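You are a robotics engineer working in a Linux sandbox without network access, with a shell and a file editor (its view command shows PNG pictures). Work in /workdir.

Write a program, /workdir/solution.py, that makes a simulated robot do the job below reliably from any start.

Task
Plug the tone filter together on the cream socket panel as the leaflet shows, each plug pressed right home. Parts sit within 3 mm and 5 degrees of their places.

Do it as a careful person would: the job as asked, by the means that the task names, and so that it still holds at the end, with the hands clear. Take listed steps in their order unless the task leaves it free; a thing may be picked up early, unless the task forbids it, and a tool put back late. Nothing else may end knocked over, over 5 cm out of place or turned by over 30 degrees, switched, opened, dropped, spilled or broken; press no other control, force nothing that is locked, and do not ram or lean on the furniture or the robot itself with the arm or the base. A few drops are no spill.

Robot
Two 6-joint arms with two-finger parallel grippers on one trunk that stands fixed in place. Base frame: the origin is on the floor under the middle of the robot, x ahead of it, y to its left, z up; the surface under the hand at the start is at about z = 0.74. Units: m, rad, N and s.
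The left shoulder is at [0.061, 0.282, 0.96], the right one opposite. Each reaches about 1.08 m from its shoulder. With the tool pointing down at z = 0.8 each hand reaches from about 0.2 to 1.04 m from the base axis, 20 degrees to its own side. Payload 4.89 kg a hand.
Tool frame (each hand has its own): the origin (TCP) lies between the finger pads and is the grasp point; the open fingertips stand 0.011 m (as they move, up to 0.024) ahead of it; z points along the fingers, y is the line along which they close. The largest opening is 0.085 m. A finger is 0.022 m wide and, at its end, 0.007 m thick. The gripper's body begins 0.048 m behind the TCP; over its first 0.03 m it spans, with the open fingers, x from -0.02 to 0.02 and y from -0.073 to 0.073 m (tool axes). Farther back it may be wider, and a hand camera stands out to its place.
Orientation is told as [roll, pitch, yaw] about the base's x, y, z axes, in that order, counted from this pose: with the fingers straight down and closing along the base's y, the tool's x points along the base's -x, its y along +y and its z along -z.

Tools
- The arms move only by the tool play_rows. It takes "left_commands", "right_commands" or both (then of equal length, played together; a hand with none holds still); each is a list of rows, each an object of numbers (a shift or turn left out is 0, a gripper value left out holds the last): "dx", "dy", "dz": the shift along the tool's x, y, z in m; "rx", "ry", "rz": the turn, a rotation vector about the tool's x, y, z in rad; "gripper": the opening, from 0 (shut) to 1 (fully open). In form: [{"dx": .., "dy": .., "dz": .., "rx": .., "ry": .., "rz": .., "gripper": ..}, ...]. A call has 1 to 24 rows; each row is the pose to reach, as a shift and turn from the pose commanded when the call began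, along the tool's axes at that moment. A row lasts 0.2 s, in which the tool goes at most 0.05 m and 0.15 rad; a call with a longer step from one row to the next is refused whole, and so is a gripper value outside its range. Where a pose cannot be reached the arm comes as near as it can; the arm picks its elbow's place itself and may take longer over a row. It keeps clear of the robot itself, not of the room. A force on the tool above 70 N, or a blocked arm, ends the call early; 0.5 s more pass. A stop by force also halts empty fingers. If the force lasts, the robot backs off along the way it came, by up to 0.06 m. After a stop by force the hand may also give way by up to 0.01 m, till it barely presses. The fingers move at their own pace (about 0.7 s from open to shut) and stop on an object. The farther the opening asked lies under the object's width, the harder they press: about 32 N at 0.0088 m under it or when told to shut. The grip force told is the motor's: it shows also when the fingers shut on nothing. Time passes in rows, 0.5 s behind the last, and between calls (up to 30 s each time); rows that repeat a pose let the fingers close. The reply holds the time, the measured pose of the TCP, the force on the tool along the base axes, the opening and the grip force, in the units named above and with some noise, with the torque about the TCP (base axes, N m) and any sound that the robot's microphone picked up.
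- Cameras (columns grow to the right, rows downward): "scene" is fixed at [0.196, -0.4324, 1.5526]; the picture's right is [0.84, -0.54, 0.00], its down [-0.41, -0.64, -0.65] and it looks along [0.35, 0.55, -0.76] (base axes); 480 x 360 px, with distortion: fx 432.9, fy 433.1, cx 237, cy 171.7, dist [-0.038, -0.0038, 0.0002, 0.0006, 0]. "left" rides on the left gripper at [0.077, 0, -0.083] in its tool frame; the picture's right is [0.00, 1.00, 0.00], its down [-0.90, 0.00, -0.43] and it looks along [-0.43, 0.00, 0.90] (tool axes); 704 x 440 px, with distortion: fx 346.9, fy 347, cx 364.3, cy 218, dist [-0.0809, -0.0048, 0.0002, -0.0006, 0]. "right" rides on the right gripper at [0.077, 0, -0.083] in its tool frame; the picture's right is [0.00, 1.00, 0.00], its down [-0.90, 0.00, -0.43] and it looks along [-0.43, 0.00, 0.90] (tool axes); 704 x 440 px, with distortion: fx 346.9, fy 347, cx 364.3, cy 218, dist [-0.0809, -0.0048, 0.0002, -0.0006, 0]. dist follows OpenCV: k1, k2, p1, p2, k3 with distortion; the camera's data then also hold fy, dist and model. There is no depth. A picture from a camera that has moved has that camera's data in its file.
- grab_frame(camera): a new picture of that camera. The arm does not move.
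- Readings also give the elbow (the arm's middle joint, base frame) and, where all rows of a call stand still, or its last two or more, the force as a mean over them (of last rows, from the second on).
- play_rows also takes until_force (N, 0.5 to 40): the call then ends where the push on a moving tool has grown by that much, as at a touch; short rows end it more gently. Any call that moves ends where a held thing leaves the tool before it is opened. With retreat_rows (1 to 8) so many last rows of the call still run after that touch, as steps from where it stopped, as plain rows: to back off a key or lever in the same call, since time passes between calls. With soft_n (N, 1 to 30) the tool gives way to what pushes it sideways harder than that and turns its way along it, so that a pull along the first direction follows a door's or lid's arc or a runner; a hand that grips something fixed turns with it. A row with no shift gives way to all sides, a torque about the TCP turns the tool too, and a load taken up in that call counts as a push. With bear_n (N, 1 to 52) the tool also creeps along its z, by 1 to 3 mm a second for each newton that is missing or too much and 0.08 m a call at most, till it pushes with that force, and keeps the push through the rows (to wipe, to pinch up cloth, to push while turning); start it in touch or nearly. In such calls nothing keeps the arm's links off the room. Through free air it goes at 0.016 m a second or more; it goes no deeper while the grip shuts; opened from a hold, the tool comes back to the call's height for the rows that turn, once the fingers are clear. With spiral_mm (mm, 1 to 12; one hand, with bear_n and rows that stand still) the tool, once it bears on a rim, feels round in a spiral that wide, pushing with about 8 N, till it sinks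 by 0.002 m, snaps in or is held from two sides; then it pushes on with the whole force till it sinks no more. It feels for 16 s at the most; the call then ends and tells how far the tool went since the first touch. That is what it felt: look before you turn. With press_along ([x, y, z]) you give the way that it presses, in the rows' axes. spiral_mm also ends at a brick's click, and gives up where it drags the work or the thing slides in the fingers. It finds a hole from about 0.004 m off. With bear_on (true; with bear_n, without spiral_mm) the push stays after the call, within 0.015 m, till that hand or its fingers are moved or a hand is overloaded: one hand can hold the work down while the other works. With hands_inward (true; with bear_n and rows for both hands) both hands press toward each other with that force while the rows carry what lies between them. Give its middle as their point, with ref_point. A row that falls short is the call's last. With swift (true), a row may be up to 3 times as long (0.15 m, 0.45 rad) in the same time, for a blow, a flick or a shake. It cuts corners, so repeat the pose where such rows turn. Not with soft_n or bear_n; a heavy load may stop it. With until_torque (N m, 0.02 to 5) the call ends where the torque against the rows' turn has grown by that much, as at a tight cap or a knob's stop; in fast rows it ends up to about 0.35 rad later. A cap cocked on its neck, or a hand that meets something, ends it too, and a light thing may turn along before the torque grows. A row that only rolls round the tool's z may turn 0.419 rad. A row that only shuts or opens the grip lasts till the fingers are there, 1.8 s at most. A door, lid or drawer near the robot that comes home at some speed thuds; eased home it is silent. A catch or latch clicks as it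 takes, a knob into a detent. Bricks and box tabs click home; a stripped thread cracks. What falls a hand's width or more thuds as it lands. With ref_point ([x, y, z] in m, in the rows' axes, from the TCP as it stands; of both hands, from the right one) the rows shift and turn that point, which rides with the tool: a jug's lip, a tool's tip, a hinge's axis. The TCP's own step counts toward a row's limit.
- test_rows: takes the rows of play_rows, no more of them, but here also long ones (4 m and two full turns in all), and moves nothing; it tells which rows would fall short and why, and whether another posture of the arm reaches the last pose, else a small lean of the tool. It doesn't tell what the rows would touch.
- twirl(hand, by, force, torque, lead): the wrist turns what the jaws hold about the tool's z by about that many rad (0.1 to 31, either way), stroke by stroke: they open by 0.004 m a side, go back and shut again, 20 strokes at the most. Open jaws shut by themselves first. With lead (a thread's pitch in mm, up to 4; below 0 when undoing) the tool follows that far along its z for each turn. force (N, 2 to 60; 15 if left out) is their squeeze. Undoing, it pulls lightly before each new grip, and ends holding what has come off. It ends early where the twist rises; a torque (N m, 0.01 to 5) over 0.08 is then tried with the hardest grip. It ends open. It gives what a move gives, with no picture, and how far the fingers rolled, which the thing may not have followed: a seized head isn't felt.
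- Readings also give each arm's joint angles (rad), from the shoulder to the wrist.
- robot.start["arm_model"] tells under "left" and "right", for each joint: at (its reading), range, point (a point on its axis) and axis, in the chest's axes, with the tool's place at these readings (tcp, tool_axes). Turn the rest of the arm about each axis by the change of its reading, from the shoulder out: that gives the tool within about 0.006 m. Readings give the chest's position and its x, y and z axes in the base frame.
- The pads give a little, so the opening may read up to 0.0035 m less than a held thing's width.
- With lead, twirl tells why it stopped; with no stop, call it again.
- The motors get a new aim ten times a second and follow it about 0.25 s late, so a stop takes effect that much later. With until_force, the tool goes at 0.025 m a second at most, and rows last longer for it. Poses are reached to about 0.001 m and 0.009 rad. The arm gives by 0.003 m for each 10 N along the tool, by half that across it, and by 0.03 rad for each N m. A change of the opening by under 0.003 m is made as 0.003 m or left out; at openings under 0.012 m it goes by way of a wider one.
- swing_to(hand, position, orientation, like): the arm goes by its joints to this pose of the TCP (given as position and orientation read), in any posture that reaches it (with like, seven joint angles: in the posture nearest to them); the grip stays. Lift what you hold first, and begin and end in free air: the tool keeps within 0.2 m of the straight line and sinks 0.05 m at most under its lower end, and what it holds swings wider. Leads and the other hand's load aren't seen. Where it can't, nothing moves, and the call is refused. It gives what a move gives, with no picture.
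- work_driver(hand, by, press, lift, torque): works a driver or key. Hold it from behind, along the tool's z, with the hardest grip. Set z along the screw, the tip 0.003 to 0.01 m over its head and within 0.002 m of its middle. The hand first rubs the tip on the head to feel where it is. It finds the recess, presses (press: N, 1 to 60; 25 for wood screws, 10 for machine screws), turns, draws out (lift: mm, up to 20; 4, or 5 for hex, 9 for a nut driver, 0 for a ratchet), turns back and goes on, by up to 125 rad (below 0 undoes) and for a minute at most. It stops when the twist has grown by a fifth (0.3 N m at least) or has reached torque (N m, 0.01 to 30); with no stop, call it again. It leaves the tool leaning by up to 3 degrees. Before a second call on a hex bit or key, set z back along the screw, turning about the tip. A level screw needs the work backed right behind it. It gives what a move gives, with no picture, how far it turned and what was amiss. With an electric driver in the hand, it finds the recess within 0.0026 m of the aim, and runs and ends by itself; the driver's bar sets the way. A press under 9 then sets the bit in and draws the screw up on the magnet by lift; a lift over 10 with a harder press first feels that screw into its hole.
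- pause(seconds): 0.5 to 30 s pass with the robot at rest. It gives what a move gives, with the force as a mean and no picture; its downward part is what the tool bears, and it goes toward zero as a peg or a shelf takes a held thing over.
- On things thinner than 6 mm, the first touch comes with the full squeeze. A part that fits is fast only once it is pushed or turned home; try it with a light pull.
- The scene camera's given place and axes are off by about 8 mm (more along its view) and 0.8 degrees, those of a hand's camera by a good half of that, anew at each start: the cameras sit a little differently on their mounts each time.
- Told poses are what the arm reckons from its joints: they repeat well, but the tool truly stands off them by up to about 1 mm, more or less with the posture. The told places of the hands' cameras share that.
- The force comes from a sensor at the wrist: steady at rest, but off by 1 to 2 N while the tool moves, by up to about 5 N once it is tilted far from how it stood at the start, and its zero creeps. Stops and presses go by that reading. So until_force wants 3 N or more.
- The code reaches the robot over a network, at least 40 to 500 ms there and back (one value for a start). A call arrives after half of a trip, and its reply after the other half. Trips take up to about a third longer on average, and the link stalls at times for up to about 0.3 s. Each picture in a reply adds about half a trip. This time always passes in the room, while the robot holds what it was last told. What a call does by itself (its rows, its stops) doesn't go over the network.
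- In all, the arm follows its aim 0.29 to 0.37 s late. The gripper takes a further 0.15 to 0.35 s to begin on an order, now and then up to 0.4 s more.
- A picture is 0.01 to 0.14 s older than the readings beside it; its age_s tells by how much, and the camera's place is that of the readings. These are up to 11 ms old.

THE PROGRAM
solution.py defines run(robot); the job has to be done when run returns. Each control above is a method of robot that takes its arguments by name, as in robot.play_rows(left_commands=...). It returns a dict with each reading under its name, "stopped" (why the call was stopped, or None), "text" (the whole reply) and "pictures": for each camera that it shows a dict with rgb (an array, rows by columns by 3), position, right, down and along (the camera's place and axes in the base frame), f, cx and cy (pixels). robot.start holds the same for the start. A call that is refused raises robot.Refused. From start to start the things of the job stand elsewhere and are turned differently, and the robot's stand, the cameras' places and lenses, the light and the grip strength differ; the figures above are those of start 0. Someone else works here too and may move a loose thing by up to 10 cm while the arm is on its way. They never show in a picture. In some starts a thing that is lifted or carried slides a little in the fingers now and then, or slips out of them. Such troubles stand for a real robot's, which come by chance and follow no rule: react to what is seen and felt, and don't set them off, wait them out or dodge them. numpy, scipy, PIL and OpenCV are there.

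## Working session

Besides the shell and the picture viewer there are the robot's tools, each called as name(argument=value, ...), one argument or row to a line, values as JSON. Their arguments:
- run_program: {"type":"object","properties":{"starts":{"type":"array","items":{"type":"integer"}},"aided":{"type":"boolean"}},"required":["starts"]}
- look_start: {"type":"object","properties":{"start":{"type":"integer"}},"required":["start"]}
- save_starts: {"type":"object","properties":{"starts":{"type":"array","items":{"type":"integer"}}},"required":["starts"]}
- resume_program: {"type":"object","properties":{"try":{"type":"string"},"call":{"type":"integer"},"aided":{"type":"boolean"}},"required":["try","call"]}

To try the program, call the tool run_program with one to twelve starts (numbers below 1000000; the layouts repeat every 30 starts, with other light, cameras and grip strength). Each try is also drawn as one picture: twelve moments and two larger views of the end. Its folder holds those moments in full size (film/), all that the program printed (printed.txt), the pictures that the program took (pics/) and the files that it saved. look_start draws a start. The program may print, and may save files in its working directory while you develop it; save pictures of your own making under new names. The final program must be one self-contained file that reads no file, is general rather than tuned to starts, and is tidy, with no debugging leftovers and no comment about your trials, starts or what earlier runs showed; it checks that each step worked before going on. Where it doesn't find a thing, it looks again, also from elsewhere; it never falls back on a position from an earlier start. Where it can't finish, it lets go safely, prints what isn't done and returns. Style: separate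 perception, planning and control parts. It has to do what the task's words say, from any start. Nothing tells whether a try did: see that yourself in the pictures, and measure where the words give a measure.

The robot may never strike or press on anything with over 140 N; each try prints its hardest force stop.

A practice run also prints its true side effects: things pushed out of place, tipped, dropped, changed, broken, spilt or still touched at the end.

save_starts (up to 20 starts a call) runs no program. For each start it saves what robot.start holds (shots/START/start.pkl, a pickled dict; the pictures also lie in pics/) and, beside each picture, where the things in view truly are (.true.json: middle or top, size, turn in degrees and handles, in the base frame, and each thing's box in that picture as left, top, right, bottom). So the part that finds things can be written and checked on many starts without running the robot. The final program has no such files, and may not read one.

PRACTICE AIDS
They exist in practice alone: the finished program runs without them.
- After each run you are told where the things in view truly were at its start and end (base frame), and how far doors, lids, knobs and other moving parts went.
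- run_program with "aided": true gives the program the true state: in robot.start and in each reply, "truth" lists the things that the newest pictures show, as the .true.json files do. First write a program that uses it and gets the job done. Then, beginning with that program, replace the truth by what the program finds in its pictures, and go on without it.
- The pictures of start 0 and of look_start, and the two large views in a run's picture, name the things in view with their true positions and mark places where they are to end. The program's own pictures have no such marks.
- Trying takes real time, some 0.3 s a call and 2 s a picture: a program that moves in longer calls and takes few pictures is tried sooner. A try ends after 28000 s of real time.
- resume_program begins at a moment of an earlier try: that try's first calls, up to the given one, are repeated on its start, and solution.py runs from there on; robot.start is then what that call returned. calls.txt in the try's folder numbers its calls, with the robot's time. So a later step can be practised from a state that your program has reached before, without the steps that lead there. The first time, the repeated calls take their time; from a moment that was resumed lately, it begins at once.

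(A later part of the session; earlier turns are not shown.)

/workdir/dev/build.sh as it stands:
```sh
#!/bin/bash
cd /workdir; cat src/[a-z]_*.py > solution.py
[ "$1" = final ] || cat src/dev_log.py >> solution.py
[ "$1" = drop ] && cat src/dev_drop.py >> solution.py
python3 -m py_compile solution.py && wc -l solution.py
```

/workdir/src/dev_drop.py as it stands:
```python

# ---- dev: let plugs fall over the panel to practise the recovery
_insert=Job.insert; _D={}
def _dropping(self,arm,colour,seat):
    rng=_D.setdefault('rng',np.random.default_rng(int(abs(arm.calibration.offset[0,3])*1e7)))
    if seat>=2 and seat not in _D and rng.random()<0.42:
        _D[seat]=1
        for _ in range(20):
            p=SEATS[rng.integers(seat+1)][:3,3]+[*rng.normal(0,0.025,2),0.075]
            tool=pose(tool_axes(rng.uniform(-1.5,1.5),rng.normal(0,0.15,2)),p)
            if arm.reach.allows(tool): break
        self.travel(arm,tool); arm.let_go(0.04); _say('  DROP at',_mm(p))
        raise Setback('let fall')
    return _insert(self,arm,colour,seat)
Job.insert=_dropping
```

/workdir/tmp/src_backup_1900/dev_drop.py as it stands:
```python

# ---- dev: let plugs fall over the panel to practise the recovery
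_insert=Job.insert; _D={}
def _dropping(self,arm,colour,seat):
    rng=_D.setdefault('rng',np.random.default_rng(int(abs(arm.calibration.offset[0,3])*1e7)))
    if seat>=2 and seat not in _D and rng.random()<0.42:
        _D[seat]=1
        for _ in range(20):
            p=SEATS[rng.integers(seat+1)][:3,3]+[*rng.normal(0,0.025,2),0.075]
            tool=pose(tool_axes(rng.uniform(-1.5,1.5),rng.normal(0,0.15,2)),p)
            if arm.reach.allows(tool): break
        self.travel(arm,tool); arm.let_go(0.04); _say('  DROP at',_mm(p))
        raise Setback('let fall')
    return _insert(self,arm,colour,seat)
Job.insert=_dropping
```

run_program(
  starts=[102,115,134,146],
)

```text
start 102: the program ran to its end; ended at 770 s after 402 calls; force stops 0; side effects: none; picture: runs/014_start102/film.png
truly, at the start (base frame, m): red capacitor plug middle [0.462, 0.187, 0.753], turned -1.0 degrees; blue resistor plug middle [0.585, 0.179, 0.775], turned -90.0 degrees; black link plug middle [0.585, 0.117, 0.775], turned -90.0 degrees; yellow capacitor plug middle [0.523, 0.117, 0.775], turned -90.0 degrees; green resistor plug middle [0.647, 0.117, 0.775], turned -90.0 degrees; yellow capacitor plug middle [0.638, 0.229, 0.75], turned -174.0 degrees; blue resistor plug middle [0.579, -0.342, 0.752], turned -73.0 degrees; yellow capacitor plug middle [0.647, -0.227, 0.775], turned -90.0 degrees; yellow capacitor plug middle [0.62, -0.34, 0.753], turned 55.0 degrees; black link plug middle [0.585, -0.227, 0.775], turned -90.0 degrees; red capacitor plug middle [0.425, -0.185, 0.748], turned -78.0 degrees; green resistor plug middle [0.424, -0.284, 0.748], turned 85.0 degrees; bulged capacitor middle [0.5, 0.36, 0.775], turned -90.0 degrees; cream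 socket panel middle [0.585, -0.055, 0.766], turned -90.0 degrees; plug-in kit board middle [0.585, -0.055, 0.755], turned -90.0 degrees; small plywood block middle [0.5, 0.36, 0.749], turned -90.0 degrees
truly, at the end (base frame, m): red capacitor plug middle [0.539, -0.093, 0.788], turned -180.0 degrees; blue resistor plug middle [0.643, -0.027, 0.788], turned -90.0 degrees; black link plug middle [0.539, -0.036, 0.788], turned 0.0 degrees; yellow capacitor plug middle [0.596, -0.036, 0.788], turned 0.0 degrees; green resistor plug middle [0.596, 0.021, 0.788], turned 0.0 degrees; yellow capacitor plug middle [0.596, -0.15, 0.788], turned 0.0 degrees; blue resistor plug middle [0.596, -0.093, 0.788], turned -180.0 degrees; yellow capacitor plug middle [0.643, -0.14, 0.788], turned -90.0 degrees; yellow capacitor plug middle [0.539, 0.021, 0.788], turned -180.0 degrees; black link plug middle [0.643, -0.083, 0.788], turned -90.0 degrees; red capacitor plug middle [0.643, 0.03, 0.788], turned 90.0 degrees; green resistor plug middle [0.539, -0.15, 0.788], turned -180.0 degrees; bulged capacitor middle [0.5, 0.36, 0.775], turned -90.0 degrees; small plywood block middle [0.5, 0.36, 0.749], turned -90.0 degrees; yellow duster middle [0.545, -0.506, 0.758], its own corners [[0.592, -0.479, 0.741], [0.633, -0.557, 0.752], [0.457, -0.513, 0.741], [0.438, -0.432, 0.742]], 24% lying open; power supply chassis middle [0.54, 0.565, 0.8], turned -90.0 degrees
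back row, place 1: the red plug is not where it was; looking again.
All plugs are pressed home.

start 115: the program ran to its end; ended at 541 s after 270 calls; force stops 0; side effects: none; picture: runs/014_start115/film.png
truly, at the start (base frame, m): red capacitor plug middle [0.525, 0.362, 0.748], turned 147.0 degrees; blue resistor plug middle [0.639, 0.343, 0.748], turned 30.0 degrees; black link plug middle [0.635, 0.217, 0.775], turned -90.0 degrees; yellow capacitor plug middle [0.573, 0.217, 0.775], turned -90.0 degrees; green resistor plug middle [0.697, 0.217, 0.775], turned -90.0 degrees; yellow capacitor plug middle [0.697, 0.279, 0.775], turned -90.0 degrees; blue resistor plug middle [0.635, -0.189, 0.775], turned -90.0 degrees; yellow capacitor plug middle [0.697, -0.127, 0.775], turned -90.0 degrees; yellow capacitor plug middle [0.697, -0.189, 0.775], turned -90.0 degrees; black link plug middle [0.635, -0.127, 0.775], turned -90.0 degrees; red capacitor plug middle [0.479, -0.056, 0.748], turned -38.0 degrees; green resistor plug middle [0.573, -0.189, 0.775], turned -90.0 degrees; cream socket panel middle [0.635, 0.045, 0.766], turned -90.0 degrees; bulged capacitor middle [0.55, 0.46, 0.775], turned -90.0 degrees; plug-in kit board middle [0.635, 0.045, 0.755], turned -90.0 degrees; steel thumb nut middle [0.545, 0.583, 0.858], turned -90.0 degrees
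truly, at the end (base frame, m): red capacitor plug middle [0.588, 0.007, 0.788], turned 0.0 degrees; blue resistor plug middle [0.645, 0.007, 0.788], turned 0.0 degrees; black link plug middle [0.589, 0.064, 0.788], turned 0.0 degrees; yellow capacitor plug middle [0.589, 0.121, 0.788], turned 0.0 degrees; green resistor plug middle [0.646, 0.121, 0.788], turned 0.0 degrees; yellow capacitor plug middle [0.645, 0.064, 0.788], turned 0.0 degrees; blue resistor plug middle [0.693, 0.074, 0.788], turned -90.0 degrees; yellow capacitor plug middle [0.645, -0.05, 0.788], turned 180.0 degrees; yellow capacitor plug middle [0.692, -0.04, 0.788], turned -90.0 degrees; black link plug middle [0.693, 0.017, 0.788], turned -90.0 degrees; red capacitor plug middle [0.693, 0.13, 0.788], turned 90.0 degrees; green resistor plug middle [0.588, -0.05, 0.788], turned 180.0 degrees; steel thumb nut middle [0.545, 0.583, 0.858], turned -90.0 degrees; bulged capacitor middle [0.55, 0.46, 0.775], turned -90.0 degrees; small plywood block middle [0.55, 0.46, 0.749], turned -90.0 degrees; yellow duster middle [0.595, -0.406, 0.758], its own corners [[0.642, -0.38, 0.741], [0.683, -0.457, 0.752], [0.507, -0.413, 0.741], [0.488, -0.333, 0.742]], 24% lying open
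All plugs are pressed home.

start 134: the program ran to its end; ended at 677 s after 339 calls; force stops 0; side effects: none; picture: runs/014_start134/film.png
truly, at the start (base frame, m): red capacitor plug middle [0.485, 0.177, 0.748], turned 137.0 degrees; blue resistor plug middle [0.61, 0.24, 0.748], turned 132.0 degrees; black link plug middle [0.635, 0.117, 0.775], turned -90.0 degrees; yellow capacitor plug middle [0.573, 0.117, 0.775], turned -90.0 degrees; green resistor plug middle [0.697, 0.117, 0.775], turned -90.0 degrees; yellow capacitor plug middle [0.697, 0.179, 0.775], turned -90.0 degrees; blue resistor plug middle [0.601, -0.434, 0.748], turned 119.0 degrees; yellow capacitor plug middle [0.697, -0.227, 0.775], turned -90.0 degrees; yellow capacitor plug middle [0.697, -0.289, 0.775], turned -90.0 degrees; black link plug middle [0.635, -0.227, 0.775], turned -90.0 degrees; red capacitor plug middle [0.491, -0.166, 0.748], turned -37.0 degrees; green resistor plug middle [0.492, -0.334, 0.748], turned -154.0 degrees; bulged capacitor middle [0.55, 0.36, 0.775], turned -90.0 degrees; small plywood block middle [0.55, 0.36, 0.749], turned -90.0 degrees; steel thumb nut middle [0.545, 0.483, 0.858], turned -90.0 degrees; yellow duster middle [0.595, -0.506, 0.758], its own corners [[0.644, -0.48, 0.741], [0.683, -0.557, 0.752], [0.507, -0.513, 0.741], [0.488, -0.432, 0.742]], 24% lying open
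truly, at the end (base frame, m): red capacitor plug middle [0.588, -0.093, 0.788], turned 0.0 degrees; blue resistor plug middle [0.644, -0.093, 0.788], turned 0.0 degrees; black link plug middle [0.588, -0.036, 0.788], turned 0.0 degrees; yellow capacitor plug middle [0.645, -0.036, 0.788], turned 0.0 degrees; green resistor plug middle [0.587, -0.15, 0.788], turned 0.0 degrees; yellow capacitor plug middle [0.588, 0.021, 0.788], turned 0.0 degrees; blue resistor plug middle [0.692, -0.026, 0.788], turned -90.0 degrees; yellow capacitor plug middle [0.644, -0.15, 0.788], turned 180.0 degrees; yellow capacitor plug middle [0.692, -0.14, 0.788], turned -90.0 degrees; black link plug middle [0.692, -0.083, 0.788], turned -90.0 degrees; red capacitor plug middle [0.692, 0.03, 0.788], turned 90.0 degrees; green resistor plug middle [0.645, 0.021, 0.788], turned 180.0 degrees; bulged capacitor middle [0.55, 0.36, 0.775], turned -90.0 degrees; small plywood block middle [0.55, 0.36, 0.749], turned -90.0 degrees; yellow duster middle [0.592, -0.504, 0.756], its own corners [[0.647, -0.481, 0.741], [0.683, -0.557, 0.751], [0.505, -0.513, 0.741], [0.481, -0.431, 0.741]], 25% lying open; green capacitor cover middle [0.545, 0.565, 0.821], turned -90.0 degrees
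middle row, place 1: the green plug is not where it was; looking again.
All plugs are pressed home.

start 146: the program ran to its end; ended at 772 s after 364 calls; force stops 0; side effects: none; picture: runs/014_start146/film.png
truly, at the start (base frame, m): red capacitor plug middle [0.673, 0.279, 0.775], turned -90.0 degrees; blue resistor plug middle [0.735, 0.279, 0.775], turned -90.0 degrees; black link plug middle [0.735, 0.217, 0.775], turned -90.0 degrees; yellow capacitor plug middle [0.673, 0.217, 0.775], turned -90.0 degrees; green resistor plug middle [0.867, 0.139, 0.748], turned -167.0 degrees; yellow capacitor plug middle [0.797, 0.279, 0.775], turned -90.0 degrees; blue resistor plug middle [0.735, -0.189, 0.775], turned -90.0 degrees; yellow capacitor plug middle [0.797, -0.127, 0.775], turned -90.0 degrees; yellow capacitor plug middle [0.797, -0.189, 0.775], turned -90.0 degrees; black link plug middle [0.735, -0.127, 0.775], turned -90.0 degrees; red capacitor plug middle [0.594, -0.042, 0.748], turned 11.0 degrees; green resistor plug middle [0.614, -0.208, 0.753], turned -7.0 degrees; bulged capacitor middle [0.65, 0.46, 0.775], turned -90.0 degrees; small plywood block middle [0.65, 0.46, 0.749], turned -90.0 degrees; yellow duster middle [0.695, -0.406, 0.758], its own corners [[0.742, -0.38, 0.741], [0.783, -0.457, 0.752], [0.607, -0.413, 0.741], [0.588, -0.333, 0.742]], 24% lying open; steel thumb nut middle [0.645, 0.583, 0.858], turned -90.0 degrees
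truly, at the end (base frame, m): red capacitor plug middle [0.793, 0.13, 0.788], turned -90.0 degrees; blue resistor plug middle [0.793, 0.074, 0.788], turned -90.0 degrees; black link plug middle [0.689, 0.064, 0.788], turned 0.0 degrees; yellow capacitor plug middle [0.746, 0.064, 0.788], turned 0.0 degrees; green resistor plug middle [0.689, -0.05, 0.788], turned 0.0 degrees; yellow capacitor plug middle [0.689, 0.121, 0.788], turned 0.0 degrees; blue resistor plug middle [0.746, 0.007, 0.788], turned -180.0 degrees; yellow capacitor plug middle [0.793, -0.04, 0.788], turned -90.0 degrees; yellow capacitor plug middle [0.745, -0.05, 0.788], turned -180.0 degrees; black link plug middle [0.793, 0.016, 0.788], turned -90.0 degrees; red capacitor plug middle [0.689, 0.007, 0.788], turned -180.0 degrees; green resistor plug middle [0.746, 0.121, 0.788], turned -180.0 degrees; bulged capacitor middle [0.65, 0.46, 0.775], turned -90.0 degrees; small plywood block middle [0.65, 0.46, 0.749], turned -90.0 degrees; green capacitor cover middle [0.645, 0.665, 0.821], turned -90.0 degrees; yellow duster middle [0.695, -0.406, 0.758], its own corners [[0.742, -0.38, 0.741], [0.783, -0.457, 0.752], [0.607, -0.413, 0.741], [0.588, -0.333, 0.742]], 24% lying open
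back row, place 3: the plug slipped out of the right hand; looking again.
All plugs are pressed home.
```

```bash
cd /workdir && for r in runs/014_*; do echo "== $r"; grep -A1 -E 'WIDE' $r/trace.txt | grep found | awk '{n=gsub(/f[01]\.[0-9][0-9]/,"&"); printf "%d plugs: ", n; for(i=1;i<=NF;i++) if($i ~ /^f[01]\./) printf "%s ", $i; print ""}'; grep -E '!!|leant|spiral|PRESS|REFUSED|calls' $r/trace.txt | cut -c1-220; done
```

```text
== runs/014_start102
6 plugs: f0.84; f0.83; f0.79; f0.78; f0.86; f0.84 
6 plugs: f0.82; f0.77; f0.89; f0.85; f0.74; f0.82 
6 plugs: f0.85; f0.83; f0.86; f0.72; f0.88; f0.78 
6 plugs: f0.86; f0.79; f0.93; f0.85; f0.78; f0.75 
  !! #68 pick: the red plug is not where it was
   #311 t577 left {'bear_n': 26.0, 'spiral_mm': 2} F [-1.2, 0.9, 1.2] w 0.016 the left tool went since the first touch: [0.0002, 0.0003, -0.0114] | heard: snap | stopped in row 2 (left hand): it sank and bears again, or 
calls 402 cpu 88
== runs/014_start115
6 plugs: f0.89; f0.92; f0.88; f0.86; f0.78; f0.85 
6 plugs: f0.74; f0.77; f0.78; f0.68; f0.76; f0.67 
   #98 t185 right {'bear_n': 26.0, 'spiral_mm': 2} F [-0.7, -1.1, 2.8] w 0.016 the right tool went since the first touch: [-0.0001, -0.0005, -0.0147] | heard: snap | stopped in row 2 (right hand): it sank and bears again
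  PRESS_HOME ok
   #211 t418 left {'bear_n': 26.0, 'spiral_mm': 2} F [-0.8, 0.8, 0.5] w 0.016 the left tool went since the first touch: [-0.0006, 0.0003, -0.0149] | heard: snap | stopped in row 2 (left hand): it sank and bears again, or
calls 270 cpu 26
== runs/014_start134
6 plugs: f0.81; f0.89; f0.90; f0.89; f0.83; f0.79 
6 plugs: f0.76; f0.77; f0.83; f0.71; f0.78; f0.71 
6 plugs: f0.81; f0.88; f0.94; f0.85; f0.78; f0.80 
2 plugs: f0.80; f0.78 
  !! #150 pick: the green plug is not where it was
calls 339 cpu 42
== runs/014_start146
6 plugs: f0.87; f0.94; f0.84; f0.91; f0.90; f0.87 
6 plugs: f0.84; f0.93; f0.85; f0.74; f0.84; f0.72 
4 plugs: f0.89; f0.96; f0.87; f0.88 
6 plugs: f0.83; f0.89; f0.89; f0.79; f0.89; f0.69 
  !! #96 sight_seat: the plug slipped out of the right hand
   #176 t331 right {'bear_n': 26.0, 'spiral_mm': 2} F [-0.2, -0.4, 4.5] w 0.0161 the right tool went since the first touch: [-0.0006, 0.0005, -0.0151] | heard: snap | stopped in row 2 (right hand): it sank and bears agai
  PRESS_HOME ok
   #251 t495 right {'bear_n': 26.0, 'spiral_mm': 2} F [-0.4, -0.6, 3.3] w 0.0161 the right tool went since the first touch: [0.0, -0.0001, -0.0114] | heard: snap | stopped in row 2 (right hand): it sank and bears again, 
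   #269 t533 left {'bear_n': 26.0, 'spiral_mm': 2} F [-0.1, 0.0, 3.6] w 0.0161 the left tool went since the first touch: [-0.0006, 0.0004, -0.0149] | heard: snap | stopped in row 2 (left hand): it sank and bears again, o
calls 364 cpu 88
```

View /workdir/runs/014_start134/film.png

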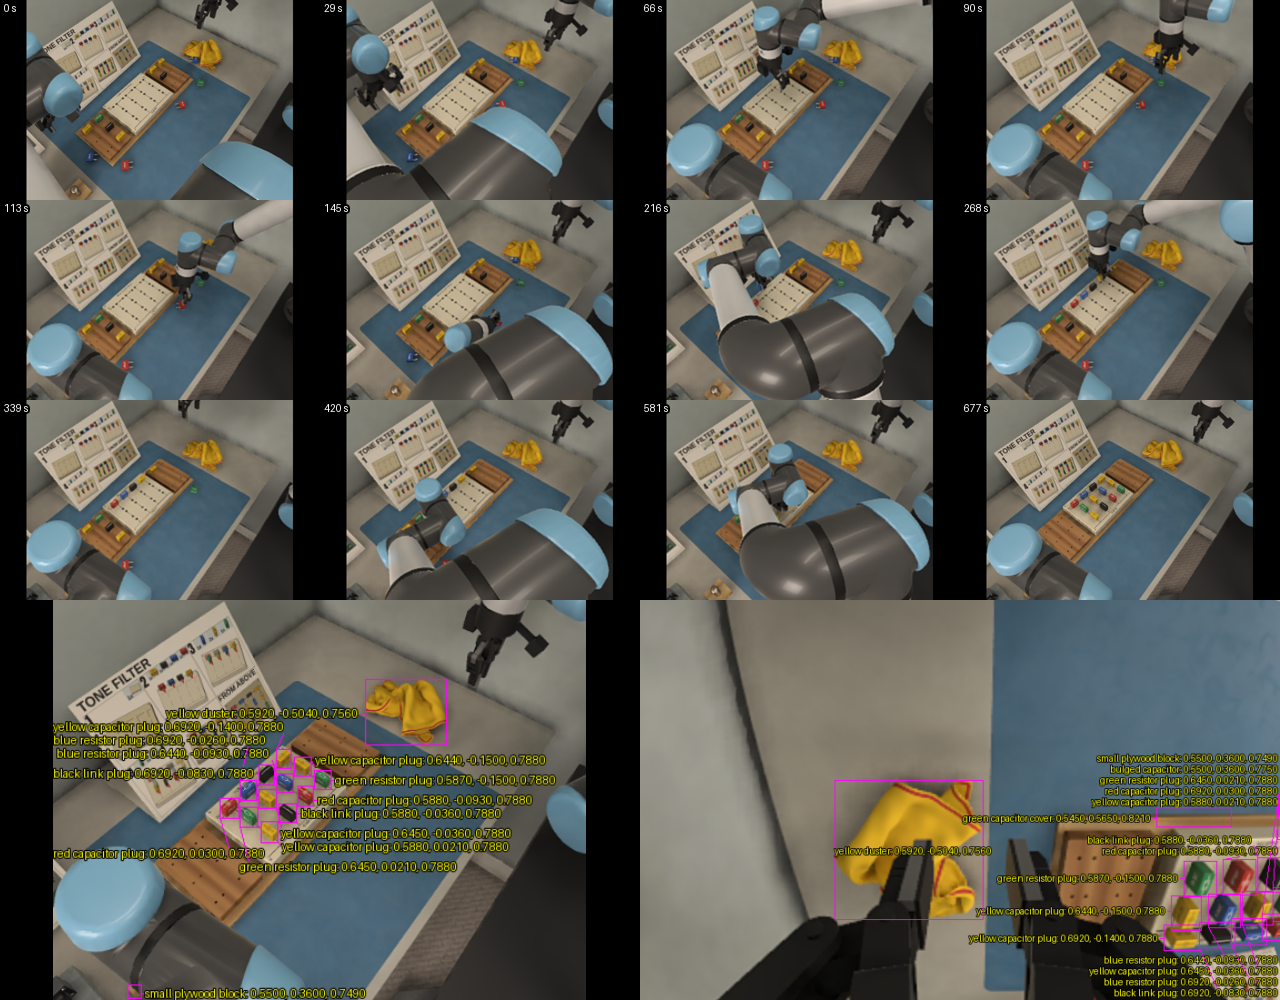

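```bash
cd /workdir && dev/build.sh final && grep -nE "open\(|pickle|truth|start[0-9]|import " solution.py; grep -n "#" solution.py | grep -v "# ====" ; ls runs/014_start134; head -c 600 runs/014_start134/calls.txt; cp solution.py tmp/final_v1.py
```

```text
1726 solution.py
9:import itertools
10:from dataclasses import dataclass, field, replace
11:from functools import cached_property, lru_cache
13:import cv2
14:import numpy as np
15:from scipy import ndimage
16:from scipy.optimize import least_squares, linear_sum_assignment
17:from scipy.spatial.transform import Rotation
20:# Geometry
128:# Shapes of the kit and of the hands
131:# A plug's frame: the origin is the middle of its body, x its width, y its thickness, z along its pins.
142:# The panel's frame: the origin is the middle of its face, x points away from the robot, y to the left.
155:# Kept clear of: the wall on the right and, on the left, the next work place with its leaflet, chassis and block.
164:# Where a plug sits once it is home, row by row in the leaflet's order, and where plugs stand in the racks.
204:# Perception: pictures and the panel
398:# Perception: plugs
401:# Least and greatest hue in degrees, and least saturation.
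405:RESTING = [tool_axes(), axes_from(X, Y), axes_from(Z, X)]  # standing, lying flat, lying on a narrow side
673:# Perception: the leaflet and other things on the table
754:# Planning
824:    hold: np.ndarray  # the plug's pose in the tool's frame
825:    width: float  # what lies between the pads
826:    opening: float  # how far they stand apart on the way in and out
828:    slack: float = 0.005  # how much closer than the width they may come with the plug still between them
1165:# Control
1294:# The job
1323:    # ---- getting about
1352:    # ---- finding things
1443:    # ---- handling a plug
1594:    # ---- the whole
calls.pkl
calls.txt
film
film.png
pics
printed.txt
solution.py
trace.txt
1 2.0 s play_rows
2 4.7 s play_rows
3 4.9 s grab_frame
4 8.6 s play_rows
5 8.8 s grab_frame
6 11.5 s play_rows
7 11.8 s grab_frame
8 16.3 s play_rows
9 16.5 s grab_frame
10 18.8 s play_rows
11 19.0 s grab_frame
12 23.8 s play_rows
13 24.0 s grab_frame
14 26.4 s play_rows
15 26.6 s grab_frame
16 29.2 s play_rows
17 29.4 s grab_frame
18 31.8 s play_rows
19 32.0 s grab_frame
20 34.2 s play_rows
21 34.4 s grab_frame
22 36.8 s play_rows
23 37.0 s grab_frame
24 39.2 s play_rows
25 39.4 s grab_frame
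26 41.8 s play_rows
27 42.0 s grab_frame
28 44.4 s play_rows
29 44.5 s grab_frame
30 50.9 s play_rows
```

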